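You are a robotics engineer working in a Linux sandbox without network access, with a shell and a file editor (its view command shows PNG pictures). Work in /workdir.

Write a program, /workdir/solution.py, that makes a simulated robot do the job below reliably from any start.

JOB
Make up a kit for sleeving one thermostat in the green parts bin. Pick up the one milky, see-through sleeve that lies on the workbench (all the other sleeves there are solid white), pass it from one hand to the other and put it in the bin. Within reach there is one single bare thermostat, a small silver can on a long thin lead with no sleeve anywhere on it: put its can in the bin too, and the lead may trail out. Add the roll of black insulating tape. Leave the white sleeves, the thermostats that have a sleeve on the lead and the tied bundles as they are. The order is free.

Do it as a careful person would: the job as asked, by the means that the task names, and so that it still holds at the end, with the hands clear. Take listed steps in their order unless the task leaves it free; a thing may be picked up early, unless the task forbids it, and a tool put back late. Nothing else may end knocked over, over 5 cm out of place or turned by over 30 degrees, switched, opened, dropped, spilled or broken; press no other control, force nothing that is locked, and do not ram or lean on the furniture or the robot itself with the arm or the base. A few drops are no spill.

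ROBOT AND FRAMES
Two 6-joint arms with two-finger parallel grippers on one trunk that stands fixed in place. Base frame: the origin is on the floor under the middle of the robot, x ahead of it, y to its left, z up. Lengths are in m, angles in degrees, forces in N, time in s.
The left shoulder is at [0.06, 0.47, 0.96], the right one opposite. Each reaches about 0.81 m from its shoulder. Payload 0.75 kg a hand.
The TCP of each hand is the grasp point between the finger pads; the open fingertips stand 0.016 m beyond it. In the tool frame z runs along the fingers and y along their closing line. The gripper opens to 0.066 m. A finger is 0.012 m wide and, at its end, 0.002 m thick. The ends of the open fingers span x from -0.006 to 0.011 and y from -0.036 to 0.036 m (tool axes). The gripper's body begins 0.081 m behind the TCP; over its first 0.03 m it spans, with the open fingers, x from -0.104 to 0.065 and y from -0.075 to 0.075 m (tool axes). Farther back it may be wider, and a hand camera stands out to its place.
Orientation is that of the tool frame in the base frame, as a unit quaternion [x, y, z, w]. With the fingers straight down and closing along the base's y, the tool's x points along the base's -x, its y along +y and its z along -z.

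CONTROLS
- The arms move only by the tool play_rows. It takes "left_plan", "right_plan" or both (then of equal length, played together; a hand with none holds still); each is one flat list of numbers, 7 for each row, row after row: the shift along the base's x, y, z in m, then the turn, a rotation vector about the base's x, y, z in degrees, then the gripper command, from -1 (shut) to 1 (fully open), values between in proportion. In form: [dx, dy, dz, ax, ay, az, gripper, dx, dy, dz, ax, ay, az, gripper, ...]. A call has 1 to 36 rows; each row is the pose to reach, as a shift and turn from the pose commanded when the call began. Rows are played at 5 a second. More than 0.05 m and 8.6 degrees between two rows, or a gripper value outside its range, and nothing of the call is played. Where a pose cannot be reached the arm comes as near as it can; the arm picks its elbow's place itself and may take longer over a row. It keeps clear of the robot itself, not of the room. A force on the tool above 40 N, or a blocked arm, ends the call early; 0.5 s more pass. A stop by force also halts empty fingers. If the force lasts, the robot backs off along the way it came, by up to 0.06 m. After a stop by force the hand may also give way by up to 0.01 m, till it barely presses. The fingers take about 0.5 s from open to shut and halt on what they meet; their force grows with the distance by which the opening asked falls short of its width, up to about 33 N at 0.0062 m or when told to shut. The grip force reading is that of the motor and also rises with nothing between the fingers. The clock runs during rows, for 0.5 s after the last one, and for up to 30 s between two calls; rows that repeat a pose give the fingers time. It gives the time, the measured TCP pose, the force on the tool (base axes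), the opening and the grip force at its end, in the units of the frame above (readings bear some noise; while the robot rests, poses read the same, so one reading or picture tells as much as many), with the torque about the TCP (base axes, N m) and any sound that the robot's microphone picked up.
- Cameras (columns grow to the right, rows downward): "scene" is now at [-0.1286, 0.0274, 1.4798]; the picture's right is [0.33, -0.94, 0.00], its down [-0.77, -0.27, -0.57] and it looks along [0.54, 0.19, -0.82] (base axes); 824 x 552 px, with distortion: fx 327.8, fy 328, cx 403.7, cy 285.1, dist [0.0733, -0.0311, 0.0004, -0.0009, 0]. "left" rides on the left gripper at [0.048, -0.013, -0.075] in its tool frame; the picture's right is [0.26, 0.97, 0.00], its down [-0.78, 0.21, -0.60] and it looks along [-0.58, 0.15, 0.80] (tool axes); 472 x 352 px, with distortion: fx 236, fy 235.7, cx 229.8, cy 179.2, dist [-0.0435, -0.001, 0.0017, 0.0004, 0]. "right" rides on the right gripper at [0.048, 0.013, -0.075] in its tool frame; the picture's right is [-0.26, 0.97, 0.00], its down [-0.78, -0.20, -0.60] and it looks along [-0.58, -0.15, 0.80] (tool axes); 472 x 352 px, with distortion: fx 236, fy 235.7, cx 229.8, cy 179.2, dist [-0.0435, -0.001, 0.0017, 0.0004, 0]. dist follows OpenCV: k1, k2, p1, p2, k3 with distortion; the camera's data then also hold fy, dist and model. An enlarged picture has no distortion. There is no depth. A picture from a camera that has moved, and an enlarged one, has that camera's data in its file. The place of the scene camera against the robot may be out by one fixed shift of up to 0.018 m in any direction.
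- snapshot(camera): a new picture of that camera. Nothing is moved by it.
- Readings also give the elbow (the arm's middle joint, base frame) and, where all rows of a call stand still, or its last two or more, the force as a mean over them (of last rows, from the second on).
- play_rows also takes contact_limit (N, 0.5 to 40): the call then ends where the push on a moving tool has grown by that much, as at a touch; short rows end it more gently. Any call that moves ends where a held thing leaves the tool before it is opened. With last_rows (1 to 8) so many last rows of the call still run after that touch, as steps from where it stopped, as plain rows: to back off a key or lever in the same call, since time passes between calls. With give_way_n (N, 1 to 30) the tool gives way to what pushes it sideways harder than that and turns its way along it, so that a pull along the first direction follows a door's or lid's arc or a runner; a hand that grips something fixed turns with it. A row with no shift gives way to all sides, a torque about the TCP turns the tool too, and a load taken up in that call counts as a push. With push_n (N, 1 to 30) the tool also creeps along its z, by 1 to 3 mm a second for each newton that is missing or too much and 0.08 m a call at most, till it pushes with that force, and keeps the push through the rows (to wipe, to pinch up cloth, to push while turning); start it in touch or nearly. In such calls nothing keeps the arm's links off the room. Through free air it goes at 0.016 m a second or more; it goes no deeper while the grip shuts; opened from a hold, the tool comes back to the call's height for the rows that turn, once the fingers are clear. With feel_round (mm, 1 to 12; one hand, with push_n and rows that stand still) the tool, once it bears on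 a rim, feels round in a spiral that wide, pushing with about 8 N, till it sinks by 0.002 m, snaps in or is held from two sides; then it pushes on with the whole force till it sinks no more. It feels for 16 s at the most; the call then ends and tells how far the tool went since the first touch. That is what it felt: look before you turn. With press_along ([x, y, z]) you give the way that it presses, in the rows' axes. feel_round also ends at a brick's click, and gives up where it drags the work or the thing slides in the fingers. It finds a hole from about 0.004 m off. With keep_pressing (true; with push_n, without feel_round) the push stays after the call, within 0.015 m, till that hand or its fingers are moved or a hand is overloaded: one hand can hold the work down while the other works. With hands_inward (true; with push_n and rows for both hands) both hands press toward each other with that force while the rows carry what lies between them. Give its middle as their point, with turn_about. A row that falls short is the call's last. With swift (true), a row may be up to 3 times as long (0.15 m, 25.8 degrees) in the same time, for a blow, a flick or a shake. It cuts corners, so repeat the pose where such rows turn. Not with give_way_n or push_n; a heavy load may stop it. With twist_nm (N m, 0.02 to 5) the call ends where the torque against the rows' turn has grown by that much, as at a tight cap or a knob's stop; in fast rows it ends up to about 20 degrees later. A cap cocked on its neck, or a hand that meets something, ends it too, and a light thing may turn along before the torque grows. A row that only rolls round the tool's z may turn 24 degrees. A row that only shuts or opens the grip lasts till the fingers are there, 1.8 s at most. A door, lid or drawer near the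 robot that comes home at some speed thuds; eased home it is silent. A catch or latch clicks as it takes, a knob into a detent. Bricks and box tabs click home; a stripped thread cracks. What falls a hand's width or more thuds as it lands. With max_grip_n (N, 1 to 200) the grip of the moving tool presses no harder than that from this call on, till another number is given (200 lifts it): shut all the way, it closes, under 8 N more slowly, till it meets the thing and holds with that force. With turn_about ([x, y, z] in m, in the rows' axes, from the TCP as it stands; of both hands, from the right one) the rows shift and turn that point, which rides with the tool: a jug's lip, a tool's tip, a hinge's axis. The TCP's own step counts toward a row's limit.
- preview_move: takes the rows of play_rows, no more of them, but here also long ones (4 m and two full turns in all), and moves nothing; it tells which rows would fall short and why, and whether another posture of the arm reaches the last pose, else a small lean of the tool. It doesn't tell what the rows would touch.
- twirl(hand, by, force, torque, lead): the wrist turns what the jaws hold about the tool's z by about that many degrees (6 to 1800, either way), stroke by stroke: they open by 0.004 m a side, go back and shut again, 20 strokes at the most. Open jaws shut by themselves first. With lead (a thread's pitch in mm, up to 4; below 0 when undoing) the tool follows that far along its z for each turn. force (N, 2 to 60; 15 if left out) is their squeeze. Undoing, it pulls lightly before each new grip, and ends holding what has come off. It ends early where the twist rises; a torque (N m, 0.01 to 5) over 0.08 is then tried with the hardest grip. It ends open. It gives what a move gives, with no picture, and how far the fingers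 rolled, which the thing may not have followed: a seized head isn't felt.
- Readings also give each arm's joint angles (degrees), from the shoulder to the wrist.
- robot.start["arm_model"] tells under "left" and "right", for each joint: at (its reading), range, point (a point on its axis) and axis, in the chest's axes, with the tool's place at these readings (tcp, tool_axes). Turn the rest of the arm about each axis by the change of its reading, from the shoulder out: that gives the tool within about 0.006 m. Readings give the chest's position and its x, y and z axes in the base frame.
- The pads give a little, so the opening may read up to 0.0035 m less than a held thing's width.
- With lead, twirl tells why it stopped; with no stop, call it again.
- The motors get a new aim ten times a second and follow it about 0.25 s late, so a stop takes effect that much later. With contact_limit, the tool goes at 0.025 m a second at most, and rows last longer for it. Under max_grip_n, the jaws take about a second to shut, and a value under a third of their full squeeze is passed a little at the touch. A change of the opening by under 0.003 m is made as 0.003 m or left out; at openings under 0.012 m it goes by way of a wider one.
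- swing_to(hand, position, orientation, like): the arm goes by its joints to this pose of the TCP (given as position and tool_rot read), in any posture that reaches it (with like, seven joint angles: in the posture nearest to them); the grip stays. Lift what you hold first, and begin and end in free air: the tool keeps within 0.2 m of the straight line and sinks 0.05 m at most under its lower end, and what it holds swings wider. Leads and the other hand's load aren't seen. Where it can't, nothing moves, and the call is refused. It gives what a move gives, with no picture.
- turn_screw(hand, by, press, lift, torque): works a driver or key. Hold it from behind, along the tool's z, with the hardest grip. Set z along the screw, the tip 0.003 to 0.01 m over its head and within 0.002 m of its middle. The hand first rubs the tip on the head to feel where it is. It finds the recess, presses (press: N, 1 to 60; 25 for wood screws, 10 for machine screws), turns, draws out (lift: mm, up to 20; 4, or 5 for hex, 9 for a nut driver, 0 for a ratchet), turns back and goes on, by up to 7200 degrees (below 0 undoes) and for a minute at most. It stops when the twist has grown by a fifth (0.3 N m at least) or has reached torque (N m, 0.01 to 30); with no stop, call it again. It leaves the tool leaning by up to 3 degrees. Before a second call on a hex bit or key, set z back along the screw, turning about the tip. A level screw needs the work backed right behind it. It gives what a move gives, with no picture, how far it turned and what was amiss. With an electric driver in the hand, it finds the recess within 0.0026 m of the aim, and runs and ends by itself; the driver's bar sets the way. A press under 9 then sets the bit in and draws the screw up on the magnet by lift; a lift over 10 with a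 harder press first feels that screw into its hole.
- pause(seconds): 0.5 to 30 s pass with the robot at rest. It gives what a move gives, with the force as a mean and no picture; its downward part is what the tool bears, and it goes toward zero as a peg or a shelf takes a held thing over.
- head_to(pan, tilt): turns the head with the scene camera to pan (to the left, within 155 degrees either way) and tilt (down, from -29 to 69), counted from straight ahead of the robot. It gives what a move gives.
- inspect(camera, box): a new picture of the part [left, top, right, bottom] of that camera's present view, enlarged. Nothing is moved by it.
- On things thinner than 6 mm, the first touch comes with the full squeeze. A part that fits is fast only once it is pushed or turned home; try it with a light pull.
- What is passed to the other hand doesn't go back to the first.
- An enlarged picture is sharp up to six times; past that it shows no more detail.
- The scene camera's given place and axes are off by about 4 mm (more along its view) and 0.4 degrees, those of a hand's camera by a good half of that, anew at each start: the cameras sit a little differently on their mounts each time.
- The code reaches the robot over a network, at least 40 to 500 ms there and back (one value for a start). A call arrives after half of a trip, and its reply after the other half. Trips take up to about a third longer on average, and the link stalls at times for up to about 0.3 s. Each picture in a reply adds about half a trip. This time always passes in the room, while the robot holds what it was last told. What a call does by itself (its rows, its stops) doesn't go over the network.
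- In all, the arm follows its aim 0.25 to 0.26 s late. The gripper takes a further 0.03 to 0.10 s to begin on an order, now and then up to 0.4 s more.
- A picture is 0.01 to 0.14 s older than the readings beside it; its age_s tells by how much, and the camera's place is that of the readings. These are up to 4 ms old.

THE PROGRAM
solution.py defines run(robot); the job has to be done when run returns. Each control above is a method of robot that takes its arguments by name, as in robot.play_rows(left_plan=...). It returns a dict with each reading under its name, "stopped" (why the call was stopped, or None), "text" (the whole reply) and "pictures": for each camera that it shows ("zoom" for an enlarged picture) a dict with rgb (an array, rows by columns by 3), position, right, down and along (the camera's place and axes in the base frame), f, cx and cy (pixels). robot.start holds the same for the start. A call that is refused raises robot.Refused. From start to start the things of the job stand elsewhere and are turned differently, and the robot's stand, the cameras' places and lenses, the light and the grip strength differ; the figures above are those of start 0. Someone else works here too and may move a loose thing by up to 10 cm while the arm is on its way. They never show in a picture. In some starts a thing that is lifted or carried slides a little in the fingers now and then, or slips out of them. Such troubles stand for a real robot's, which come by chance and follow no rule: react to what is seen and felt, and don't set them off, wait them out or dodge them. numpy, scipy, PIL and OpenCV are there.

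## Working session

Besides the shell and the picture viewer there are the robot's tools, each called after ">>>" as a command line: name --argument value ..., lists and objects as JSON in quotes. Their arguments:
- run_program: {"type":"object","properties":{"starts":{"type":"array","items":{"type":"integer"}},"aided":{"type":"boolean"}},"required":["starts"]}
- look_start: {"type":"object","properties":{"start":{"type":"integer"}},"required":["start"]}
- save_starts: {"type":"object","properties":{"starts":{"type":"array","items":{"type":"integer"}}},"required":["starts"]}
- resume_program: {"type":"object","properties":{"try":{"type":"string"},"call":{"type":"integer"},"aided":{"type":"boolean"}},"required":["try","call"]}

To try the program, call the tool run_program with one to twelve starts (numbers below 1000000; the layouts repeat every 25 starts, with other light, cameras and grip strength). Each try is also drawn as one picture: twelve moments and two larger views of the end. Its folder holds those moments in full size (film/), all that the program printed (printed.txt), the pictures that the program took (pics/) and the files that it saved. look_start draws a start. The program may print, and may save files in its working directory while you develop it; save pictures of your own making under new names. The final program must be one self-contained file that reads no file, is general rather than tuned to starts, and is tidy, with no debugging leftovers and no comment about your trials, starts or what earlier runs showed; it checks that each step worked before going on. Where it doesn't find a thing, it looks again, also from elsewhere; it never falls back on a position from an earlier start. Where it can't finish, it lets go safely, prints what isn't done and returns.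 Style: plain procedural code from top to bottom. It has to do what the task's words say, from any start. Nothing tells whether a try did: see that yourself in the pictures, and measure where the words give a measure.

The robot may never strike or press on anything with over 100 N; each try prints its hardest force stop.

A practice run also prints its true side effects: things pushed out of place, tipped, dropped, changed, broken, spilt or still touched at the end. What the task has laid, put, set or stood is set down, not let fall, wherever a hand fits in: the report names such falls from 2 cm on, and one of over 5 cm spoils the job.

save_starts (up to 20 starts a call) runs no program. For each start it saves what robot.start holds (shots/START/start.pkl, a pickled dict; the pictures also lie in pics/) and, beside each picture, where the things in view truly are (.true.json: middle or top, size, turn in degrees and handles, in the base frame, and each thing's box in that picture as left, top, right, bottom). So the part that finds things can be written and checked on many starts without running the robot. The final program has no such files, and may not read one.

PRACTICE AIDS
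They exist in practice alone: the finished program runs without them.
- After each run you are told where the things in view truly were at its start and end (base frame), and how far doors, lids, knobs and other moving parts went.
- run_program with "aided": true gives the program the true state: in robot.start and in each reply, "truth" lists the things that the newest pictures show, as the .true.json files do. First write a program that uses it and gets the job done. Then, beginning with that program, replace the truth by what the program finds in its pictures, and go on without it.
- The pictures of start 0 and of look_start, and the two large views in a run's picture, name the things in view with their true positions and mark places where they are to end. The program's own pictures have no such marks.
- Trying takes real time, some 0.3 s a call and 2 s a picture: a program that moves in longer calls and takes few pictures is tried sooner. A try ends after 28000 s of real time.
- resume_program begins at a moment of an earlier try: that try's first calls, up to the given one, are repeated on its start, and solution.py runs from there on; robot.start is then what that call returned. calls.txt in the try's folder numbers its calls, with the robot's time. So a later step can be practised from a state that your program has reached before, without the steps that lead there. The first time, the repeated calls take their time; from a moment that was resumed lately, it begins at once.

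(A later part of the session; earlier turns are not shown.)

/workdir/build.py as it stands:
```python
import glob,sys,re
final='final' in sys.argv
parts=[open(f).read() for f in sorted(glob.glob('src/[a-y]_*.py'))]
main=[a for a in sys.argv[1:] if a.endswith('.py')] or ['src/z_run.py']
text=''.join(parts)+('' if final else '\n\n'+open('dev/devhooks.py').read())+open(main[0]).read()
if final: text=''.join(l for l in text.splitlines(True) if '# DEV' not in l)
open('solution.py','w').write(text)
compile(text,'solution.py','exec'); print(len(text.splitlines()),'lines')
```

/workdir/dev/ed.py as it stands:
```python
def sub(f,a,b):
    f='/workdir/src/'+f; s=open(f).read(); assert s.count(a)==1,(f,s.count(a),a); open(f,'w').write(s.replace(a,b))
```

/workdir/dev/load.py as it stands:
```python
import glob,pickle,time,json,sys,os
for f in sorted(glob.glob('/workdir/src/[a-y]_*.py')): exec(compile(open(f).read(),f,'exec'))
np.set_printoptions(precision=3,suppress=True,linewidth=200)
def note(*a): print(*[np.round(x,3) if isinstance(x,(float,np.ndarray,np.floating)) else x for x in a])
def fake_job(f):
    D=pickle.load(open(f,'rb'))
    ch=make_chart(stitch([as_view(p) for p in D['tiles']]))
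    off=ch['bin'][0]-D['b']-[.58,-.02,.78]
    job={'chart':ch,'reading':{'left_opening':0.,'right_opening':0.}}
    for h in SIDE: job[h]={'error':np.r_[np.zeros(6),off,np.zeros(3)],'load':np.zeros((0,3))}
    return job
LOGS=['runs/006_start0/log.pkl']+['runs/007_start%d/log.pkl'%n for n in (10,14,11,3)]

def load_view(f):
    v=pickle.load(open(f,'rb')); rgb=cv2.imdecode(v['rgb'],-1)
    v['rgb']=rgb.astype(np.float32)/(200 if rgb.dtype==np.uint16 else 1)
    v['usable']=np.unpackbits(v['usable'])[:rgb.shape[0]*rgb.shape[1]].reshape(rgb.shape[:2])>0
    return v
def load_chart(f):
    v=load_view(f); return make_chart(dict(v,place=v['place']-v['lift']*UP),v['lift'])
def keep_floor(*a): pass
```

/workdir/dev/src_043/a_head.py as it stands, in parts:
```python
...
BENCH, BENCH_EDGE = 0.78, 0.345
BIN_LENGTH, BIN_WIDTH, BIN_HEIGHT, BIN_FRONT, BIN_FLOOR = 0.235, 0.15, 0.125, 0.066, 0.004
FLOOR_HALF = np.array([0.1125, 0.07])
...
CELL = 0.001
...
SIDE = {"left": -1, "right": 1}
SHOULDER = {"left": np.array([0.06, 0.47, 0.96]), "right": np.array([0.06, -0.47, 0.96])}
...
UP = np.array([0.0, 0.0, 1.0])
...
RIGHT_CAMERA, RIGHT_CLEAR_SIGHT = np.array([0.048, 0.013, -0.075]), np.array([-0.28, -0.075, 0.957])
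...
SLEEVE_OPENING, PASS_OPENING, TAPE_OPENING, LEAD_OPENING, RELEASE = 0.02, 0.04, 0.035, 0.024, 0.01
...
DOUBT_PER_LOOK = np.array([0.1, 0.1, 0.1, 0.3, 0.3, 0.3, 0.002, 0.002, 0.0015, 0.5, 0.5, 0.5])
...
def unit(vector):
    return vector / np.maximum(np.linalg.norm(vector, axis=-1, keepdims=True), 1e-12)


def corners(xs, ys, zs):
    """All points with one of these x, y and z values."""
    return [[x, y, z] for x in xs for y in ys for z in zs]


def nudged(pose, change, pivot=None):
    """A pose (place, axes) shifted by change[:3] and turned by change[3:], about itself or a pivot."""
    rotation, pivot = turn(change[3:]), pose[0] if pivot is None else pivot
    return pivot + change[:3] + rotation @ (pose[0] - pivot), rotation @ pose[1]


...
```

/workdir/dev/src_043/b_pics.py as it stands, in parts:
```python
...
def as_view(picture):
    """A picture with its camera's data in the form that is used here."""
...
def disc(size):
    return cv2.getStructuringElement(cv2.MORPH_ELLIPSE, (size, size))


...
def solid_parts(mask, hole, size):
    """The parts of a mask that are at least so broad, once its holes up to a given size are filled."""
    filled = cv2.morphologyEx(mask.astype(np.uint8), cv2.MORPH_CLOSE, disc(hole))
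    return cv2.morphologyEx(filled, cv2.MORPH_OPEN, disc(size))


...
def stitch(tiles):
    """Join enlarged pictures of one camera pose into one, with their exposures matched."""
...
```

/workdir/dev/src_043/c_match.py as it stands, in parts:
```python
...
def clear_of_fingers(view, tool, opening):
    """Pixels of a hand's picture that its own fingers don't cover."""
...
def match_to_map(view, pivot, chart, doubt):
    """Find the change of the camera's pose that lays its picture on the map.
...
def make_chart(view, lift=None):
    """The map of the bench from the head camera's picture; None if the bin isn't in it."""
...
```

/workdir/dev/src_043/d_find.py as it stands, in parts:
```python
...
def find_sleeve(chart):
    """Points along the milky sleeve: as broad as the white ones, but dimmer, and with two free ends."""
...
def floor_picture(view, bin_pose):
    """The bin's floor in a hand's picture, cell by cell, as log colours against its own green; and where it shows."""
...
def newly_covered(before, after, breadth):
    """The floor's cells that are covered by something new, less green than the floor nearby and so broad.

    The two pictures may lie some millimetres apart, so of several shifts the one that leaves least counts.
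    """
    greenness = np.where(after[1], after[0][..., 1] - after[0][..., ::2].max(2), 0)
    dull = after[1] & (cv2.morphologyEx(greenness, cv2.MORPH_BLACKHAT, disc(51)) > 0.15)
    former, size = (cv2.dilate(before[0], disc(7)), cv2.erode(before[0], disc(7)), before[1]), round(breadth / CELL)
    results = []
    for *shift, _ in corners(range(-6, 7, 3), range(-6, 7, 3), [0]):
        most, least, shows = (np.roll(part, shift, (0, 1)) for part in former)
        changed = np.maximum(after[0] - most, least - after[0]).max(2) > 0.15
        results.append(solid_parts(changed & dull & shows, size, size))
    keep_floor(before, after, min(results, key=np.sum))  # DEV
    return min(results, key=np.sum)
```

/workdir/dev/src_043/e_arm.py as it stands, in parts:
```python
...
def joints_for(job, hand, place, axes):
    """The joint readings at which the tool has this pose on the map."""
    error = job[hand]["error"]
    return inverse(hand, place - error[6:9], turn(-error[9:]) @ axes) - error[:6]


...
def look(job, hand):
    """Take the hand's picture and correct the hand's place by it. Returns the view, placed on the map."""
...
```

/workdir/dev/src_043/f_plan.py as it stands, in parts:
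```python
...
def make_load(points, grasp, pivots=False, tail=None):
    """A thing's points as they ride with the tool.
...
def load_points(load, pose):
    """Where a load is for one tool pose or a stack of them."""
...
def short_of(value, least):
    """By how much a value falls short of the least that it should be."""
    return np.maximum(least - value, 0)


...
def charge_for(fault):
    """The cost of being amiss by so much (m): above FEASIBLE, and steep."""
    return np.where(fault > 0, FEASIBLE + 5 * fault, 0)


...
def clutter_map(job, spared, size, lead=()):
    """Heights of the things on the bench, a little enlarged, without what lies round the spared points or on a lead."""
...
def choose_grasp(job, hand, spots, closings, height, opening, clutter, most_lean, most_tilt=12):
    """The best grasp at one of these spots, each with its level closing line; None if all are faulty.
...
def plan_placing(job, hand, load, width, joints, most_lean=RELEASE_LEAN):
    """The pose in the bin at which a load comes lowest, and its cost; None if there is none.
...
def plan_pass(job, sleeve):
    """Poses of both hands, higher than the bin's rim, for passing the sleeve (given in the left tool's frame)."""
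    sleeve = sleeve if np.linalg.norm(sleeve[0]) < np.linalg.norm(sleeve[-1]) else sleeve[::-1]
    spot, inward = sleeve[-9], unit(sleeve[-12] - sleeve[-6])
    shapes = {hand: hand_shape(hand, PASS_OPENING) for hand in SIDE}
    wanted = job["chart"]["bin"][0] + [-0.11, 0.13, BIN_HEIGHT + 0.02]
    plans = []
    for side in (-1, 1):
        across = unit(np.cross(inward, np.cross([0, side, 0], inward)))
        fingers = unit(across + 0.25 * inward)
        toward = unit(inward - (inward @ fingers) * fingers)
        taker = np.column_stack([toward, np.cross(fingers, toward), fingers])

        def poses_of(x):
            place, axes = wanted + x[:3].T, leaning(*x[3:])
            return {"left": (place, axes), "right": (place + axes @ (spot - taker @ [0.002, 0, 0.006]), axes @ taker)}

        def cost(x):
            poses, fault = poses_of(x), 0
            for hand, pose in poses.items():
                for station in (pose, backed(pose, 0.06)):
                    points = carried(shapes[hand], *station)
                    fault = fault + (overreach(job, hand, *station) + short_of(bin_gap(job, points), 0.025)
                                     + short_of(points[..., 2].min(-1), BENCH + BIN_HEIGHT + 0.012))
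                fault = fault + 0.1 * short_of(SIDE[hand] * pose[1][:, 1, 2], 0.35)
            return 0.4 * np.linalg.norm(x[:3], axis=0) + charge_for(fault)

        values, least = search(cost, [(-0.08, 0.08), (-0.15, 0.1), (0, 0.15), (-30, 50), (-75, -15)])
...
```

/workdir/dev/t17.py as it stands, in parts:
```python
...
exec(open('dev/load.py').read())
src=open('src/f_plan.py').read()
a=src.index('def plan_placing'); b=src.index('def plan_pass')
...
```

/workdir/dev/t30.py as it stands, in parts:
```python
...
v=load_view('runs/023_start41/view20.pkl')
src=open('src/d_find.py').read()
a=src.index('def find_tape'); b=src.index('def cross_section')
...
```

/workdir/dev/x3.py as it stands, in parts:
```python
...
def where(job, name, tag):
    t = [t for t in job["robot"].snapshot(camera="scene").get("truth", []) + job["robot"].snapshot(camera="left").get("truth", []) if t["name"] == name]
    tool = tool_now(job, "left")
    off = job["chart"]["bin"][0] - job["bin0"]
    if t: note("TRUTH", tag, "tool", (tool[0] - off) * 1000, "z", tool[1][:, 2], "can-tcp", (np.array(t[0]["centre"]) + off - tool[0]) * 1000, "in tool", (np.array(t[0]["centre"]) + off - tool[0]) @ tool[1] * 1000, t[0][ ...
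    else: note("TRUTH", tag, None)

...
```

View /workdir/view/a.png

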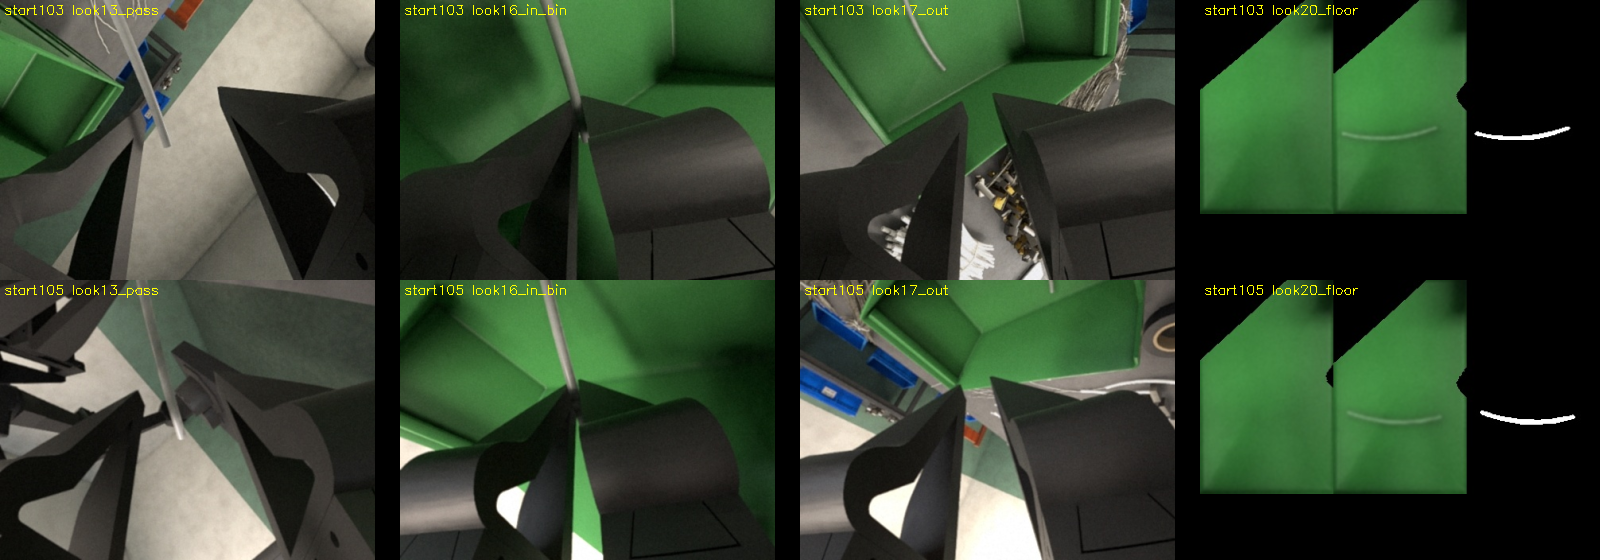

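```bash
cd /workdir && nproc && ls runs/044_start103/*.pkl | head -30 && cat > dev/t57.py <<'E'
exec(open('dev/load.py').read())
def state(d):
    L=open(d+'/notes.txt').read().splitlines()
    import re
    chart=None
    for l in L:
        m=re.match(r'chart -> (\d+)',l)
        if m: chart=m.group(1)
        if l.startswith('====='): break
    f=f'{d}/chart{chart}.pkl'
    ch=load_chart(f); err=pickle.load(open(f,'rb'))['errors']
    job={'chart':ch,'contents':np.zeros(np.ceil(2*FLOOR_HALF/CELL).astype(int)),'reading':{'left_opening':.0035,'right_opening':.0035}}
    for h in SIDE: job[h]={'error':err[h],'load':None}
    return job
def sleeve_load(job):
    sleeve=find_sleeve(job['chart'])
    ends = np.array([5, 5, 35, 35])
    closings = np.cross(UP, unit(sleeve[ends + 2] - sleeve[ends - 2])) * np.array([[1], [-1], [1], [-1]])
    clutter = clutter_map(job, sleeve, 0.005)
    g=choose_grasp(job, 'left', sleeve[ends], closings, 0.0, SLEEVE_OPENING, clutter, 52, 30)[0]
    load=make_load(sleeve,g,True)
    poses=plan_pass(job,load['points'])
    return make_load(load_points(load,poses['left']),poses['right'],True),joints_for(job,'right',*poses['right'])
if __name__=='__main__':
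    job=state(sys.argv[1]); load,j=sleeve_load(job)
    print(load['points'][::5]*1000,j,job['right']['error'])
    t=time.time(); plan_placing(job,'right',load,.0043,j); print(time.time()-t)
    old=search
    def search(cost,bounds):
        R=[]
        for spin in (-135,-45,45,135):
            for seed in (1,2,3):
                r=differential_evolution(cost, bounds + [(spin - 50, spin + 50)], vectorized=True, updating="deferred",seed=seed, popsize=10, maxiter=120, tol=0, atol=0.0003, polish=False)
                print(spin,seed,round(r.fun,4),r.x*[1e3,1e3,1e3,1,1,1],r.nit); R.append(r)
        b=min(R,key=lambda r:r.fun); return b.x,b.fun
    plan_placing(job,'right',load,.0043,j)
E
python3 dev/t57.py runs/044_start103
```

```text
2
runs/044_start103/chart01.pkl
runs/044_start103/chart07.pkl
runs/044_start103/chart18.pkl
runs/044_start103/chart28.pkl
runs/044_start103/chart34.pkl
runs/044_start103/chart42.pkl
runs/044_start103/view02.pkl
runs/044_start103/view03.pkl
runs/044_start103/view04.pkl
runs/044_start103/view05.pkl
runs/044_start103/view06.pkl
runs/044_start103/view08.pkl
runs/044_start103/view09.pkl
runs/044_start103/view11.pkl
runs/044_start103/view12.pkl
runs/044_start103/view14.pkl
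runs/044_start103/view15.pkl
runs/044_start103/view19.pkl
runs/044_start103/view21.pkl
runs/044_start103/view22.pkl
runs/044_start103/view24.pkl
runs/044_start103/view25.pkl
runs/044_start103/view29.pkl
runs/044_start103/view31.pkl
runs/044_start103/view32.pkl
runs/044_start103/view35.pkl
runs/044_start103/view36.pkl
runs/044_start103/view38.pkl
runs/044_start103/view39.pkl
runs/044_start103/view43.pkl
sleeve? [0.573 0.143 0.782] 1 41 [0. 0.]
grasp left 0 -8 0 0.003 0.0 0.0
pass -1 0.006 [  -2.318   -1.124   14.082  -12.062  -35.551 -128.757]
pass 1 0.006 [ -1.277  -0.666  13.749  18.505 -60.73  -50.179]
[[ 81.437  -0.      5.015]
 [ 68.847   0.      7.872]
 [ 56.322   0.      9.728]
 [ 43.864   0.     10.583]
 [ 31.472   0.     10.437]
 [ 19.146  -0.      9.289]
 [  6.886   0.      7.14 ]
 [ -5.309   0.      3.99 ]
 [-17.437   0.     -0.162]] [ 56.319  48.157  58.268 -91.605  36.183 136.228] [ 0.333  0.339 -0.349 -1.595 -1.214  1.132 -0.011  0.004 -0.001 -0.566 -0.102  0.396]
placing right 0.052 [-52.287  38.098  57.666  27.468  26.723  53.738] low -0 mean 28 top 64
5.378766775131226
-135 1 0.0718 [-51.548 -21.944  59.601  40.384  -3.583 -93.948] 120
-135 2 0.0714 [-56.777 -22.74   59.968  38.774  -3.897 -90.888] 120
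-135 3 0.0733 [-71.561 -23.274  61.063  29.51    0.337 -88.501] 120
-45 1 0.0776 [-53.595 -22.602  63.313  41.371  -5.22  -89.952] 120
-45 2 0.0678 [-56.513 -22.141  58.07   37.692  -2.649 -90.615] 120
-45 3 0.1156 [-23.179 -17.628  92.491  42.81    5.21    4.699] 120
45 1 0.0515 [-52.287  38.098  57.666  27.468  26.723  53.738] 120
45 2 0.0507 [-52.941  35.087  56.845  25.695  27.458  58.832] 120
45 3 0.0527 [-45.45   25.133  57.471  31.566  21.01   56.174] 120
135 1 0.077 [-48.032  34.942  61.486  43.428  13.148  91.817] 120
135 2 0.0893 [-64.57   37.734  64.201  29.297  21.191 128.637] 120
135 3 0.0735 [-45.707  40.57   59.445  43.665  15.992  96.079] 120
placing right 0.051 [-52.941  35.087  56.845  25.695  27.458  58.832] low 0 mean 28 top 63
```

```bash
cd /workdir && python3 - <<'E'
import glob,re,collections
S=collections.defaultdict(list)
for d in sorted(glob.glob('runs/0[2-4]*_start*')):
    try: L=open(d+'/notes.txt').read().splitlines()
    except: continue
    n=int(d.split('start')[1]); ch=None; name=None
    for l in L:
        m=re.match(r'chart -> \d+ \[(.*?)\]',l)
        if m: ch=[float(x) for x in m.group(1).split()]
        if l.startswith('====='): name=l.split()[1]
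        if name=='milky' and l.startswith('placing right') and 'low' in l and int(d[5:8])>=30:
            S[n%25].append((d[5:],ch[:2],l[14:]))
for k in sorted(S):
    for x in S[k]: print(k,*x)
E
python3 - <<'E'
import glob,json,collections
B={}
for f in sorted(glob.glob('/workdir/shots/*/pics/*scene.true.json')+glob.glob('/workdir/shots/*/*scene.true.json')):
    T=json.load(open(f)); n=int(f.split('shots/')[1].split('/')[0])
    T=T if isinstance(T,list) else T.get('things',T)
    for t in T:
        if 'green parts bin' in str(t.get('name','')): B[n%25]=t.get('middle')
print(B)
E
```

```text
0 033_start50 [0.59, -0.012] 0.01649 [-56.1  35.8  44.7  20.4  14.9 109.3] low -9 mean 20 top 41
1 033_start51 [0.591, -0.026] 0.01505 [-53.   37.5  41.9  20.   15.4 115.9] low -9 mean 18 top 37
1 034_start51 [0.591, -0.026] 0.0162 [-55.6  36.2  43.9  20.1  15.2 111.7] low -9 mean 20 top 40
3 032_start53 [0.626, -0.018] 0.04872 [-59.1  15.1  63.   32.   12.7  62.3] low -9 mean 31 top 65
3 044_start103 [0.626, -0.017] 0.06778 [-57.1 -23.5  58.   37.7  -3.4 -91.8] low 44 mean 47 top 55
4 033_start54 [0.587, -0.01] 0.01801 [-54.1  41.4  44.9  24.1  16.8 108. ] low -8 mean 21 top 41
5 032_start55 [0.55, -0.019] 0.01407 [-53.1  28.3  39.8  13.2  12.1 125. ] low -9 mean 17 top 34
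5 044_start105 [0.642, -0.03] 0.04333 [-42.2  24.2  58.5  39.4  11.8  67.9] low -8 mean 29 top 60
8 033_start58 [0.592, -0.033] 0.01628 [-55.7  37.4  43.9  20.3  15.3 111.1] low -9 mean 20 top 40
9 033_start59 [0.569, -0.027] 0.01669 [-54.4  39.1  44.   22.1  15.9 111.6] low -8 mean 20 top 40
9 034_start59 [0.569, -0.028] 0.01735 [-51.8  34.7  43.2  22.4  14.3 112. ] low -7 mean 20 top 39
10 033_start60 [0.58, 0.016] 0.05 [-68.8  13.9  64.6  24.5  17.1  65. ] low -9 mean 32 top 66
11 037_start86 [0.572, -0.13] 0.01378 [-39.   30.9  39.1  12.4  14.4 134.1] low -9 mean 17 top 33
11 042_start111 [0.59, -0.121] 0.01381 [-21.2  28.6  43.1   7.9  13.  132.2] low -9 mean 19 top 38
11 042_start136 [0.573, -0.105] 0.01427 [-68.   23.1  45.    0.6   4.7 107.4] low -9 mean 20 top 40
11 042_start161 [0.572, -0.111] 0.01427 [-49.6  24.9  45.3   1.9   6.  107.2] low -9 mean 20 top 41
11 042_start186 [0.591, -0.125] 0.01438 [-51.7  24.3  45.7   3.5   6.4 109.4] low -9 mean 21 top 41
16 033_start66 [0.599, -0.086] 0.0148 [-57.   32.5  41.3  14.4  14.6 126.9] low -8 mean 18 top 36
17 033_start67 [0.634, -0.002] 0.04957 [-45.2  27.7  62.5  37.7  15.4  69.4] low -7 mean 31 top 65
{0: None, 1: None, 10: None, 11: None, 12: None, 13: None, 14: None, 15: None, 16: None, 17: None, 18: None, 19: None, 2: None, 20: None, 21: None, 22: None, 23: None, 24: None, 3: None, 4: None, 5: None, 6: None, 7: None, 8: None, 9: None}
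```

```bash
cd /workdir && f=$(ls shots/3/*scene.true.json shots/3/pics/*scene.true.json 2>/dev/null | head -1); head -c 900 $f; echo; python3 - <<'E'
import glob,json,collections
B={}
for f in sorted(glob.glob('/workdir/shots/*/pics/*.true.json')+glob.glob('/workdir/shots/*/*.true.json')):
    T=json.load(open(f)); n=int(f.split('shots/')[1].split('/')[0])
    T=T if isinstance(T,list) else T.get('things',T)
    for t in T:
        if 'green parts bin' in str(t.get('name','')): B[n]=[v for k,v in t.items() if k in('top','middle','centre','at','position')]
for n in sorted(B): print(n,n%25,B[n],end='; ')
E
```

```text
{"time_s": 0.0, "things": [{"name": "milky sleeve", "centre": [0.574, 0.14, 0.782], "size": [0.099, 0.011, 0.005], "yaw": -90.0, "tilt": 0, "foot_top_z": [0.78, 0.785], "box": [265, 239, 308, 249]}, {"name": "green parts bin", "centre": [0.63, -0.02, 0.842], "size": [0.15, 0.235, 0.125], "yaw": -90.0, "tilt": 0, "foot_top_z": [0.78, 0.905], "handles": [[0.515, -0.02, 0.845]], "box": [308, 145, 386, 255]}, {"name": "thermostat", "centre": [0.667, 0.164, 0.789], "size": [0.03, 0.009, 0.018], "yaw": -104.0, "tilt": 0, "foot_top_z": [0.78, 0.798], "box": [268, 212, 282, 220]}, {"name": "insulating tape", "centre": [0.516, 0.137, 0.789], "size": [0.062, 0.062, 0.019], "yaw": -163.0, "tilt": 0, "foot_top_z": [0.78, 0.799], "box": [273, 246, 303, 272]}, {"name": "lead wire", "centre": [0.44, 0.303, 0.782], "corners": [[0.452, 0.075, 0.789], [0.45, 0.531, 0.781], [0.45, 0.531, 0.781], [0.452, 0.
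0 0 [[0.58, -0.02, 0.842]]; 1 1 [[0.58, -0.02, 0.842]]; 2 2 [[0.58, 0.03, 0.842]]; 3 3 [[0.63, -0.02, 0.842]]; 4 4 [[0.58, -0.02, 0.842]]; 5 5 [[0.63, -0.02, 0.842]]; 6 6 [[0.58, -0.07, 0.842]]; 7 7 [[0.58, 0.03, 0.842]]; 8 8 [[0.58, -0.02, 0.842]]; 9 9 [[0.58, -0.02, 0.842]]; 10 10 [[0.58, 0.03, 0.842]]; 11 11 [[0.58, -0.12, 0.842]]; 12 12 [[0.58, -0.02, 0.842]]; 13 13 [[0.58, -0.02, 0.842]]; 14 14 [[0.58, -0.07, 0.842]]; 15 15 [[0.58, -0.02, 0.842]]; 16 16 [[0.58, -0.07, 0.842]]; 17 17 [[0.63, -0.02, 0.842]]; 18 18 [[0.58, -0.02, 0.842]]; 19 19 [[0.58, -0.02, 0.842]]; 20 20 [[0.58, -0.07, 0.842]]; 21 21 [[0.58, -0.02, 0.842]]; 22 22 [[0.58, -0.02, 0.842]]; 23 23 [[0.58, -0.02, 0.842]]; 24 24 [[0.58, -0.02, 0.842]]; 
```

```bash
cd /workdir && cat > dev/t58.py <<'E'
# collect sleeve-placing states of far layouts
exec(open('dev/t57.py').read().split("if __name__")[0])
import re
note=lambda *a:None
out=[]
for d in sorted(glob.glob('runs/0[2-4]*_start*')):
    if not os.path.exists(d+'/notes.txt') or int(d[5:8])<23: continue
    try:
        job=state(d)
        b=job['chart']['bin'][0]
        if np.linalg.norm((b-SHOULDER['right'])[:2])<0.70: continue
        load,j=sleeve_load(job)
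        L=open(d+'/notes.txt').read()
        nxt=re.findall(r'chart -> (\d+)',L.split('=====',1)[1])[0]
        e=pickle.load(open(f'{d}/chart{nxt}.pkl','rb'))['errors']['right']
        out.append((d,job['chart']['bin'],load,j,job['right']['error'],e)); print(d,b,load['points'][[0,20,40]].ravel()*1000,j[5],flush=True)
    except Exception as x: print(d,'skip',type(x).__name__)
pickle.dump(out,open('dev/sleeve_states.pkl','wb'))
E
timeout 560 python3 dev/t58.py
```

```text
runs/023_start28 [ 0.636 -0.011  0.78 ] [ 81.385  -0.      4.838  31.501   0.     10.421 -17.488  -0.     -0.185] 128.98912170415034
runs/023_start29 [ 0.6   -0.019  0.78 ] [ 71.359   0.     45.145  30.005  -0.     16.068 -18.      0.      2.363] -146.65994985445215
runs/023_start42 [ 0.637 -0.034  0.78 ] [ 71.212   0.     44.77   30.139   0.     16.053 -18.215   0.      2.288] -159.79991821821633
runs/023_start52 [0.579 0.009 0.78 ] [ 71.335  -0.     44.767  30.08   -0.     16.034 -18.107   0.      2.313] -147.43842045194518
runs/024_start30 [ 0.637 -0.018  0.78 ] [ 71.492   0.     44.27   30.148   0.     15.976 -18.158   0.      2.267] -157.53062043191662
runs/024_start32 [0.592 0.018 0.78 ] [ 71.194   0.     45.112  30.052   0.     16.08  -18.104   0.      2.337] -136.22957704594918
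runs/024_start35 [0.583 0.017 0.78 ] [ 71.873  -0.     43.996  30.071  -0.     15.904 -17.959  -0.      2.293] -148.49806266558468
runs/024_start38 [ 0.608 -0.011  0.78 ] [ 71.337   0.     44.598  30.126   0.     16.022 -18.167   0.      2.287] -134.4703208372797
runs/025_start44 [ 0.588 -0.     0.78 ] [ 71.221  -0.     45.261  30.016   0.     16.092 -18.05   -0.      2.36 ] -136.71699031291922
runs/025_start47 [ 0.595 -0.011  0.78 ] [ 71.359   0.     44.364  30.209  -0.     16.009 -18.273  -0.      2.246] -135.32349490863606
runs/025_start49 [ 0.598 -0.014  0.78 ] [ 71.417  -0.     44.437  30.135  -0.     15.998 -18.159  -0.      2.278] -145.7723428573709
runs/026_start53 [ 0.626 -0.018  0.78 ] [ 70.944  -0.     45.484  30.054   0.     16.142 -18.17   -0.      2.348] -159.80497384377833
runs/026_start55 [ 0.64  -0.015  0.78 ] [ 71.479  -0.     44.699  30.049  -0.     16.012 -18.029  -0.      2.326] -158.56184905317048
runs/026_start57 [0.592 0.029 0.78 ] [ 71.514   0.     44.414  30.097   0.     15.982 -18.083   0.      2.294] -144.55916692291328
runs/032_start53 [ 0.626 -0.018  0.78 ] [ 70.944   0.     45.49   30.053  -0.     16.143 -18.168   0.      2.349] -158.7457972956341
runs/033_start50 [ 0.59  -0.012  0.78 ] [ 71.254   0.     44.704  30.137   0.     16.042 -18.202  -0.      2.286] -145.51116732760332
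runs/033_start60 [0.58  0.016 0.78 ] [ 71.334   0.     44.404  30.212  -0.     16.016 -18.283   0.      2.246] -140.95226702836914
runs/033_start67 [ 0.634 -0.002  0.78 ] [ 71.117   0.     45.091  30.086   0.     16.089 -18.169   0.      2.321] -155.34510872205925
runs/044_start103 [ 0.626 -0.017  0.78 ] [ 81.437  -0.      5.015  31.472   0.     10.437 -17.437   0.     -0.162] 136.22807686043535
runs/044_start105 [ 0.642 -0.03   0.78 ] [ 71.608  -0.     44.25   30.1    -0.     15.957 -18.065   0.      2.287] -158.28555422818525
```

```bash
cd /workdir && cat > dev/t59.py <<'E'
# sweep of sleeve placing plans
exec(open('dev/load.py').read())
note=lambda *a:None
if len(sys.argv)>3: exec(open(sys.argv[3]).read())
S=pickle.load(open('dev/sleeve_states.pkl','rb'))
part=int(sys.argv[1]); N=int(sys.argv[2])
for k,(d,b,load,j,e0,e1) in enumerate(S):
    if k%2!=part: continue
    rng=np.random.default_rng(k); line=d[5:]
    for n in range(N):
        e=(e1 if n%2 else e0)+rng.normal(size=12)*DOUBT_PER_LOOK*1.5*(n>1)
        job={'chart':{'bin':b},'contents':np.zeros(np.ceil(2*FLOOR_HALF/CELL).astype(int)),'right':{'error':e}}
        t=time.process_time(); p=plan_placing(job,'right',load,.004,j); t=time.process_time()-t
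        if p is None: line+=' | None'; continue
        h=(load_points(load,p[0])[:,2]-BENCH-BIN_FLOOR)*1000
        line+=' | %.3f %3.0f %2.0f %2.0f %.0fs'%(p[1],h.min(),h.mean(),h.max(),t)
    print(line,flush=True)
E
export OMP_NUM_THREADS=1; (python3 dev/t59.py 0 6 > /tmp/a0.txt &  python3 dev/t59.py 1 6 > /tmp/a1.txt; wait); sort /tmp/a0.txt /tmp/a1.txt
```

```text
023_start28 | 0.056   2 31 67 5s | 0.050  -0 28 64 5s | 0.059   3 32 68 5s | 0.044  -1 25 59 5s | 0.062   3 33 71 5s | 0.052   9 30 60 5s
023_start29 | 0.039  -8 28 57 5s | 0.021  -6 22 42 5s | 0.039  -7 28 56 5s | 0.024  -5 23 44 5s | 0.033   2 29 48 5s | 0.019  -9 21 42 5s
023_start42 | 0.045  -9 30 62 5s | 0.042  -9 28 59 5s | 0.044  -9 29 61 5s | 0.048  -8 30 64 5s | 0.041  -8 28 58 5s | 0.048  -9 31 64 5s
023_start52 | 0.039  -9 27 58 5s | 0.045  -8 29 61 5s | 0.045  -9 30 62 5s | 0.047  -8 30 64 5s | 0.039  -9 27 57 5s | 0.040  -9 28 59 5s
024_start30 | 0.048  -8 31 64 5s | 0.044  -9 29 61 5s | 0.050  -9 32 66 5s | 0.047  -9 30 63 5s | 0.050  -8 31 65 5s | 0.044  -9 29 61 5s
024_start32 | 0.051  -9 32 67 5s | 0.050  -9 32 66 5s | 0.052  -9 32 68 5s | 0.051  -9 32 67 5s | 0.052  -9 33 69 5s | 0.050  -9 32 66 5s
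024_start35 | 0.050  -9 32 66 5s | 0.049  -9 31 66 5s | 0.050  -9 32 66 5s | 0.051  -9 32 67 5s | 0.053  -9 32 68 5s | 0.050  -9 32 66 5s
024_start38 | 0.018  -8 21 42 5s | 0.021  -7 22 44 5s | 0.019  -7 21 42 5s | 0.020  -8 22 43 5s | 0.018  -7 21 41 5s | 0.017  -8 20 40 5s
025_start44 | 0.017  -7 20 38 5s | 0.017  -7 20 38 5s | 0.026  -5 25 46 5s | 0.018  -7 21 41 5s | 0.016  -9 19 39 5s | 0.016  -9 20 40 5s
025_start47 | 0.019  -6 22 41 5s | 0.019  -6 22 41 5s | 0.020  -7 21 43 5s | 0.022  -7 22 45 5s | 0.020  -7 22 43 5s | 0.027   6 28 41 5s
025_start49 | 0.024  -8 23 47 5s | 0.024  -8 23 47 5s | 0.031   7 29 43 5s | 0.020  -8 21 43 5s | 0.018  -8 21 41 5s | 0.033  -9 26 53 5s
026_start53 | 0.049  -9 31 65 5s | 0.049  -9 31 65 5s | 0.048  -8 31 64 5s | 0.050  -9 32 66 5s | 0.051  -9 32 67 4s | 0.049  -9 31 65 5s
026_start55 | 0.049  -9 31 65 5s | 0.046  -9 30 63 5s | 0.047  -9 30 63 5s | 0.043  -8 29 60 5s | 0.046  -9 30 63 5s | 0.041  -8 28 59 5s
026_start57 | 0.053  -9 33 68 5s | 0.052  -9 32 68 5s | 0.052  -8 33 67 5s | 0.053  -9 33 68 5s | 0.051  -9 32 67 5s | 0.054  -9 33 69 5s
032_start53 | 0.050  -8 31 65 5s | 0.050  -9 31 66 5s | 0.050  -9 32 66 5s | 0.049  -8 31 65 5s | 0.049  -9 31 65 5s | 0.049  -8 31 64 5s
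033_start50 | 0.021  -7 22 43 5s | 0.029  -9 24 50 5s | 0.019  -6 21 38 5s | 0.020  -6 22 42 5s | 0.016  -8 19 39 5s | 0.017  -9 20 40 5s
033_start60 | 0.050  -9 32 67 5s | 0.049  -9 31 66 5s | 0.051  -9 32 67 5s | 0.049  -9 32 66 5s | 0.049  -9 31 66 5s | 0.051  -9 32 67 5s
033_start67 | 0.048  -9 31 64 5s | 0.050  -9 31 66 5s | 0.049  -8 31 65 5s | 0.049  -9 31 65 5s | 0.048  -9 31 65 5s | 0.052  -9 32 67 5s
044_start103 | 0.050  -0 28 64 5s | 0.052   2 29 64 5s | 0.073  47 50 57 5s | 0.084  41 49 64 4s | 0.044  -1 25 59 5s | 0.068  45 47 55 5s
044_start105 | 0.045  -8 29 62 5s | 0.040  -8 28 57 5s | 0.047  -9 30 63 5s | 0.045  -9 30 62 5s | 0.046  -9 30 62 5s | 0.043   5 33 53 5s
```

```bash
cd /workdir && python3 - <<'E'
exec(open('dev/ed.py').read())
sub('f_plan.py','''    """Poses of both hands, higher than the bin's rim, for passing the sleeve (given in the left tool's frame)."""
''','''    """Poses of both hands, higher than the bin's rim, for passing the sleeve (given in the left tool's frame).

    The right hand takes it from the side on which its bow points ahead of the fingers, to reach the bin's floor.
    """
''')
sub('f_plan.py','''        taker = np.column_stack([toward, np.cross(fingers, toward), fingers])
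''','''        taker = np.column_stack([toward, np.cross(fingers, toward), fingers])
        shortfall = short_of((sleeve[0] - spot) @ fingers, 0.04)
''')
sub('f_plan.py','''            return 0.4 * np.linalg.norm(x[:3], axis=0) + charge_for(fault)
''','''            return 0.4 * np.linalg.norm(x[:3], axis=0) + shortfall + charge_for(fault)
''')
E
python3 dev/t57.py runs/044_start103 | head -16
cat > dev/t60.py <<'E'
# collect before/after floor pictures
exec(open('dev/load.py').read())
import re
note=lambda *a:None
out=[]
for d in sorted(glob.glob('runs/0[2-4]*_start*')):
    if not os.path.exists(d+'/notes.txt') or int(d[5:8])<23: continue
    name=last=prev=None
    for l in open(d+'/notes.txt').read().splitlines():
        m=re.match(r'\s+-> look(\d+)',l)
        if m: last=int(m.group(1))
        if l.startswith('====='):
            if name is None: prev=last
            name=l.split()[1]
        if l.startswith('area'):
            try:
                va,vb=[load_view(f'{d}/view{n:02d}.pkl') for n in (prev,last)]
                out.append((d[5:],name,l,floor_picture(va,va['bin']),floor_picture(vb,vb['bin'])))
            except Exception as x: print(d,'skip',x)
            prev=last
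CAM=Rotation.from_matrix(np.array([[-0.26,0.97,0],[-0.78,-0.20,-0.60],[-0.58,-0.15,0.80]]).T).as_matrix()
def pic(f): return as_view(dict(json.load(open(f[:-4]+'.json')),rgb=cv2.imread(f)[...,::-1]))
for d in sorted(glob.glob('runs/043_start*')):
    F=sorted(glob.glob(d+'/pics/*.png')); floors=[]; lift=None
    for i,f in enumerate(F):
        z=F[i-4:i]
        if f.endswith('_right.png') and len(z)==4 and all(x.endswith('_zoom.png') for x in z):
            ch=make_chart(stitch([pic(x) for x in z]),lift); lift=ch['lift']
            v=pic(f); ax=v['axes']@CAM.T; tool=(v['place']-ax@RIGHT_CAMERA,ax)
            v['usable']=clear_of_fingers(v,tool,.066)
            for sd in ([.012]*3+[2.5]*3,[.005]*3+[1.]*3):
                c,_,lines,rim=match_to_map(v,tool[0],ch,np.diag(np.array(sd)**2))
                v['place'],v['axes']=nudged((v['place'],v['axes']),c,tool[0]); tool=nudged(tool,c)
            floors.append(floor_picture(v,ch['bin'])); print(d,f[-14:],lines.sum(),len(lines),rim.sum(),len(rim),flush=True)
    if len(floors)>=3:
        out.append((d[5:],'tape','area ? True',floors[0],floors[1])); out.append((d[5:],'bare','area ? True',floors[1],floors[2]))
        for a,b in zip(floors[2:],floors[3:]): out.append((d[5:],'bare','area ? False',a,b))
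pickle.dump(out,open('dev/floors.pkl','wb')); print(len(out))
E
timeout 550 python3 dev/t60.py | tail -50
```

```text
sleeve? [0.573 0.143 0.782] 1 41 [0. 0.]
grasp left 0 -8 0 0.003 0.0 0.0
pass -1 0.007 [  -2.318   -1.124   14.082  -12.062  -35.551 -128.757]
pass 1 0.047 [ -1.277  -0.666  13.749  18.505 -60.73  -50.179]
[[ 71.628   0.     44.251]
 [ 61.863   0.     35.805]
 [ 51.686   0.     28.274]
 [ 41.096   0.     21.657]
 [ 30.092   0.     15.954]
 [ 18.676   0.     11.167]
 [  6.847   0.      7.293]
 [ -5.395  -0.      4.335]
 [-18.05   -0.      2.29 ]] [  37.225   57.797   36.387   65.277   70.494 -160.919] [ 0.333  0.339 -0.349 -1.595 -1.214  1.132 -0.011  0.004 -0.001 -0.566 -0.102  0.396]
placing right 0.049 [-57.72   14.66   63.048  31.829  13.595  62.174] low -9 mean 31 top 65
5.431597471237183
-135 1 0.0678 [ -83.948   -9.541   60.113   22.163    7.549 -175.531] 120
runs/043_start100 /087_right.png 143 286 256 256
runs/043_start100 /131_right.png 157 359 130 130
runs/043_start100 /178_right.png 154 394 125 125
runs/043_start102 /092_right.png 329 522 271 271
runs/043_start102 /123_right.png 245 407 268 268
runs/043_start102 /171_right.png 313 520 128 142
runs/043_start103 /087_right.png 273 455 275 275
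runs/043_start103 /118_right.png 188 297 272 272
runs/043_start103 /166_right.png 197 323 136 136
runs/043_start105 /090_right.png 300 454 267 267
runs/043_start105 /121_right.png 235 400 266 266
runs/043_start105 /169_right.png 247 364 87 87
runs/043_start105 /222_right.png 325 491 91 93
runs/043_start105 /277_right.png 298 468 91 94
runs/043_start106 /087_right.png 58 201 230 230
runs/043_start106 /122_right.png 61 238 262 262
runs/043_start106 /170_right.png 31 222 74 74
runs/043_start107 /090_right.png 195 455 249 249
runs/043_start107 /121_right.png 201 389 235 235
runs/043_start107 /169_right.png 220 409 118 118
runs/043_start110 /086_right.png 270 534 268 268
runs/043_start110 /117_right.png 251 461 262 262
runs/043_start110 /165_right.png 283 524 127 127
runs/043_start211 /088_right.png 176 355 337 361
runs/043_start211 /126_right.png 208 464 341 365
runs/043_start211 /178_right.png 121 249 172 182
runs/043_start87 /087_right.png 229 323 258 273
runs/043_start87 /118_right.png 177 332 254 254
runs/043_start87 /166_right.png 128 257 260 260
runs/043_start88 /087_right.png 163 290 246 246
runs/043_start88 /118_right.png 122 332 250 250
runs/043_start88 /166_right.png 151 414 121 121
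runs/043_start91 /087_right.png 233 349 305 319
runs/043_start91 /118_right.png 239 444 277 277
runs/043_start91 /166_right.png 216 415 138 145
runs/043_start95 /087_right.png 146 321 250 250
runs/043_start95 /119_right.png 118 252 246 246
runs/043_start95 /167_right.png 132 355 121 122
201
```

```bash
cd /workdir && cat > dev/t61.py <<'E'
exec(open('dev/load.py').read())
note=lambda *a:None
D=pickle.load(open('dev/floors.pkl','rb'))
BR={'milky':.003,'tape':.007,'bare':.011}
def variant(before, after, breadth, tol, step, thr=0.15, fine=False):
    greenness = np.where(after[1], after[0][..., 1] - after[0][..., ::2].max(2), 0)
    dull = after[1] & (cv2.morphologyEx(greenness, cv2.MORPH_BLACKHAT, disc(51)) > 0.15)
    former, size = (cv2.dilate(before[0], disc(tol)), cv2.erode(before[0], disc(tol)), before[1]), round(breadth / CELL)
    results = []
    for *shift, _ in corners(range(-8, 9, step), range(-8, 9, step), [0]):
        most, least, shows = (np.roll(part, shift, (0, 1)) for part in former)
        changed = (np.maximum(after[0] - most, least - after[0]).max(2) > thr) & dull & shows
        results.append(changed if fine else solid_parts(changed, size, size))
    r=min(results, key=np.sum)
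    return solid_parts(r,size,size) if fine else r
if __name__=='__main__':
  for d,name,l,a,b in D:
    if name!='bare': continue
    r=[newly_covered(a,b,BR[name]).sum()]+[variant(a,b,BR[name],*v).sum() for v in ((7,2,.15,True),(5,2,.15,False),(5,2,.15,True),(3,2,.15,True),(3,2,.25,True))]
    print(d,l,*r,flush=True)
E
timeout 560 python3 dev/t61.py | sort -k5 -n | column -t
```

```text
bash: column: command not found
```

```bash
cd /workdir && timeout 570 python3 dev/t61.py > /tmp/f.txt; sort -k5 -n /tmp/f.txt
```

```text
025_start39 area 0 False 0 0 0 0 0 0
025_start39 area 0 False 0 0 0 0 0 0
025_start39 area 0 False 0 0 0 0 0 0
025_start40 area 0 False 0 0 0 0 0 0
025_start40 area 0 False 0 0 0 0 0 0
025_start40 area 0 False 0 0 0 0 0 0
025_start46 area 0 False 0 0 0 0 0 0
025_start46 area 0 True 0 0 0 0 0 0
025_start46 area 0 True 0 0 0 0 0 0
025_start46 area 0 True 0 0 0 0 0 0
025_start46 area 0 True 0 0 0 0 0 0
025_start46 area 0 True 0 0 0 0 0 0
025_start46 area 0 True 0 0 0 0 0 0
025_start46 area 0 True 0 0 0 0 0 0
025_start46 area 0 True 0 0 0 0 0 0
025_start46 area 0 True 0 0 0 0 0 0
025_start48 area 0 False 0 0 0 0 0 0
025_start48 area 0 False 0 0 0 0 0 0
025_start48 area 0 False 0 0 0 0 0 0
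025_start49 area 0 False 0 0 0 0 0 0
034_start59 area 0 False 0 0 0 0 0 0
034_start59 area 0 False 0 0 0 0 0 0
038_start86 area 535 False 0 0 0 0 0 0
040_start86 area 0 True 0 0 0 0 0 0
041_start86 area 0 False 0 0 0 0 0 0
041_start86 area 0 True 0 0 0 0 0 0
043_start105 area ? False 0 0 0 0 0 0
043_start105 area ? False 0 0 0 0 0 0
025_start44 area 207 False 79 130 79 102 154 102
043_start105 area ? True 278 236 619 633 1058 620
043_start100 area ? True 394 393 400 400 434 399
023_start41 area 729 True 475 474 520 525 623 531
034_start59 area 61 True 502 525 525 531 570 493
023_start33 area 446 True 522 521 528 548 582 452
034_start51 area 477 True 524 504 549 561 586 541
043_start87 area ? True 548 548 576 599 751 533
033_start58 area 534 True 550 550 559 563 581 572
024_start41 area 278 True 574 570 594 594 651 560
024_start37 area 531 True 579 618 632 644 711 599
033_start50 area 375 True 596 611 666 686 761 619
043_start211 area ? True 597 606 619 644 731 581
023_start31 area 427 True 599 599 653 676 695 616
044_start105 area 609 True 609 665 647 706 719 518
026_start53 area 264 True 610 626 726 780 837 686
033_start66 area 621 True 626 627 672 675 776 687
023_start28 area 603 True 632 691 698 745 786 621
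025_start45 area 494 True 637 642 672 685 780 587
032_start55 area 271 True 659 661 661 726 772 707
024_start34 area 626 True 663 678 683 689 748 617
026_start56 area 623 True 674 686 691 691 729 660
024_start30 area 608 True 677 669 701 709 730 673
037_start86 area 695 True 679 689 689 689 705 622
033_start60 area 610 True 680 690 683 689 690 629
033_start54 area 604 True 686 688 692 692 726 634
026_start64 area 625 True 691 705 706 706 710 600
024_start32 area 669 True 692 693 693 693 697 649
043_start107 area ? True 692 700 701 701 810 652
026_start57 area 590 True 696 696 696 696 696 627
042_start136 area 698 True 698 700 743 791 772 716
024_start35 area 638 True 702 705 702 702 706 669
024_start38 area 443 True 706 709 722 744 748 646
023_start36 area 605 True 712 716 716 735 728 630
026_start61 area 627 True 723 733 748 763 780 689
043_start110 area ? True 725 724 727 732 732 650
042_start186 area 733 True 733 733 738 751 775 625
025_start47 area 642 True 741 741 741 741 770 669
033_start59 area 661 True 754 754 792 792 814 704
033_start51 area 647 True 757 761 785 785 879 737
043_start91 area ? True 762 757 780 899 1003 779
042_start111 area 783 True 783 788 794 794 835 732
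042_start161 area 792 True 792 802 800 808 811 733
043_start106 area ? True 795 797 818 819 1152 728
023_start52 area 314 True 799 797 828 828 902 783
043_start95 area ? True 799 857 884 908 2100 1356
043_start88 area ? True 802 794 818 837 877 792
044_start103 area 821 True 821 959 895 940 1149 609
032_start53 area 564 True 832 846 881 884 902 783
043_start102 area ? True 835 792 852 899 1075 773
023_start42 area 660 True 851 855 907 907 947 732
024_start33 area 696 True 896 908 919 919 958 786
026_start55 area 732 True 963 1124 1085 1085 1795 1169
023_start29 area 709 True 979 1003 998 1006 1039 850
043_start103 area ? True 1081 1259 1147 1147 1205 1058
033_start67 area 802 True 1173 1168 1214 1214 1338 1185
```

```bash
cd /workdir && python3 - <<'E'
exec(open('dev/ed.py').read())
sub('d_find.py','''    former, size = (cv2.dilate(before[0], disc(7)), cv2.erode(before[0], disc(7)), before[1]), round(breadth / CELL)
    results = []
    for *shift, _ in corners(range(-6, 7, 3), range(-6, 7, 3), [0]):
        most, least, shows = (np.roll(part, shift, (0, 1)) for part in former)
        changed = np.maximum(after[0] - most, least - after[0]).max(2) > 0.15
        results.append(solid_parts(changed & dull & shows, size, size))
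    keep_floor(before, after, min(results, key=np.sum))  # DEV
    return min(results, key=np.sum)''','''    former, size = (cv2.dilate(before[0], disc(5)), cv2.erode(before[0], disc(5)), before[1]), round(breadth / CELL)
    changes = []
    for *shift, _ in corners(range(-8, 9, 2), range(-8, 9, 2), [0]):
        most, least, shows = (np.roll(part, shift, (0, 1)) for part in former)
        changes.append((np.maximum(after[0] - most, least - after[0]).max(2) > 0.15) & dull & shows)
    keep_floor(before, after, solid_parts(min(changes, key=np.sum), size, size))  # DEV
    return solid_parts(min(changes, key=np.sum), size, size)''')
E
cat > dev/t62.py <<'E'
exec(open('dev/t61.py').read().split("if __name__")[0])
t=time.time()
R={}
for d,name,l,a,b in D:
    R.setdefault(name,[]).append((int(newly_covered(a,b,BR[name]).sum()),d,l.split()[1:]))
print((time.time()-t)/len(D))
for n,r in R.items():
    r.sort(); print(n,[x[0] for x in r]); print([x for x in r if 0<x[0]<{'milky':330,'tape':2000,'bare':450}[n]], [x for x in r if x[0]==0 and x[2][1]=='True' and n!='bare'])
# as negatives for the finer breadths: pairs in which nothing was added
for d,name,l,a,b in D:
    if name=='bare' and newly_covered(a,b,.011).sum()==0: print(d,newly_covered(a,b,.003).sum(),newly_covered(a,b,.007).sum(),end='; ')
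E
python3 dev/t62.py
```

```text
0.1116567025730266
milky [0, 0, 0, 0, 0, 0, 0, 0, 0, 18, 433, 454, 466, 487, 499, 500, 500, 502, 503, 504, 505, 506, 506, 511, 514, 516, 517, 521, 522, 530, 531, 532, 537, 538, 538, 540, 540, 544, 545, 545, 551, 551, 555, 561, 563, 569, 576, 577, 580, 585, 589, 611, 645, 685, 1168]
[(18, '023_start33', ['2510', 'False'])] []
tape [0, 1676, 2688, 2703, 2709, 2715, 2727, 2729, 2735, 2736, 2743, 2749, 2754, 2760, 2768, 2789, 2792, 2804, 2810, 2836, 2839, 2842, 2859, 2860, 2868, 2874, 2885, 2904, 2906, 2911, 2932, 2941, 2946, 2949, 2956, 2962, 2964, 2980, 2982, 2989, 2993, 3000, 3011, 3017, 3018, 3020, 3028, 3040, 3042, 3070, 3090, 3105, 3115, 3142, 3153, 3154, 3178, 3189, 3223, 3361, 3376, 3409]
[(1676, '037_start86', ['1969', 'True'])] [(0, '026_start53', ['0', 'True'])]
bare [0, 0, 0, 0, 0, 0, 0, 0, 0, 0, 0, 0, 0, 0, 0, 0, 0, 0, 0, 0, 0, 0, 0, 0, 0, 0, 0, 0, 102, 400, 525, 531, 548, 561, 563, 594, 599, 633, 644, 644, 675, 676, 685, 686, 689, 689, 689, 691, 692, 693, 696, 701, 702, 706, 706, 709, 726, 732, 735, 741, 744, 745, 751, 763, 780, 785, 791, 792, 794, 808, 819, 828, 837, 884, 899, 899, 907, 908, 919, 940, 1006, 1085, 1147, 1214]
[(102, '025_start44', ['207', 'False']), (400, '043_start100', ['?', 'True'])] []
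025_start39 0 0; 025_start39 0 0; 025_start39 0 0; 025_start40 0 0; 025_start40 0 0; 025_start40 0 0; 025_start46 0 0; 025_start46 0 0; 025_start46 0 0; 025_start46 0 0; 025_start46 0 0; 025_start46 0 0; 025_start46 0 0; 025_start46 0 0; 025_start46 0 0; 025_start46 0 0; 025_start48 0 0; 025_start48 0 0; 025_start48 0 0; 025_start49 0 0; 034_start59 74 0; 034_start59 51 0; 038_start86 0 0; 040_start86 0 0; 041_start86 0 0; 041_start86 0 0; 043_start105 10 0; 043_start105 0 0; 
```

```bash
cd /workdir && python3 build.py final && python3 -c "import ast;ast.parse(open('solution.py').read());print('ok')"; awk 'length>120' solution.py | wc -l; grep -n "open(\|DEV\|truth\|note(\|keep_" solution.py | head; diff dev/solution_043.py solution.py
```

```text
1671 lines
ok
0
750,752c750,752
<     former, size = (cv2.dilate(before[0], disc(7)), cv2.erode(before[0], disc(7)), before[1]), round(breadth / CELL)
<     results = []
<     for *shift, _ in corners(range(-6, 7, 3), range(-6, 7, 3), [0]):
---
>     former, size = (cv2.dilate(before[0], disc(5)), cv2.erode(before[0], disc(5)), before[1]), round(breadth / CELL)
>     changes = []
>     for *shift, _ in corners(range(-8, 9, 2), range(-8, 9, 2), [0]):
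754,756c754,755
<         changed = np.maximum(after[0] - most, least - after[0]).max(2) > 0.15
<         results.append(solid_parts(changed & dull & shows, size, size))
<     return min(results, key=np.sum)
---
>         changes.append((np.maximum(after[0] - most, least - after[0]).max(2) > 0.15) & dull & shows)
>     return solid_parts(min(changes, key=np.sum), size, size)
1155c1154,1157
<     """Poses of both hands, higher than the bin's rim, for passing the sleeve (given in the left tool's frame)."""
---
>     """Poses of both hands, higher than the bin's rim, for passing the sleeve (given in the left tool's frame).
> 
>     The right hand takes it from the side on which its bow points ahead of the fingers, to reach the bin's floor.
>     """
1165a1168
>         shortfall = short_of((sleeve[0] - spot) @ fingers, 0.04)
1179c1182
<             return 0.4 * np.linalg.norm(x[:3], axis=0) + charge_for(fault)
---
>             return 0.4 * np.linalg.norm(x[:3], axis=0) + shortfall + charge_for(fault)
```

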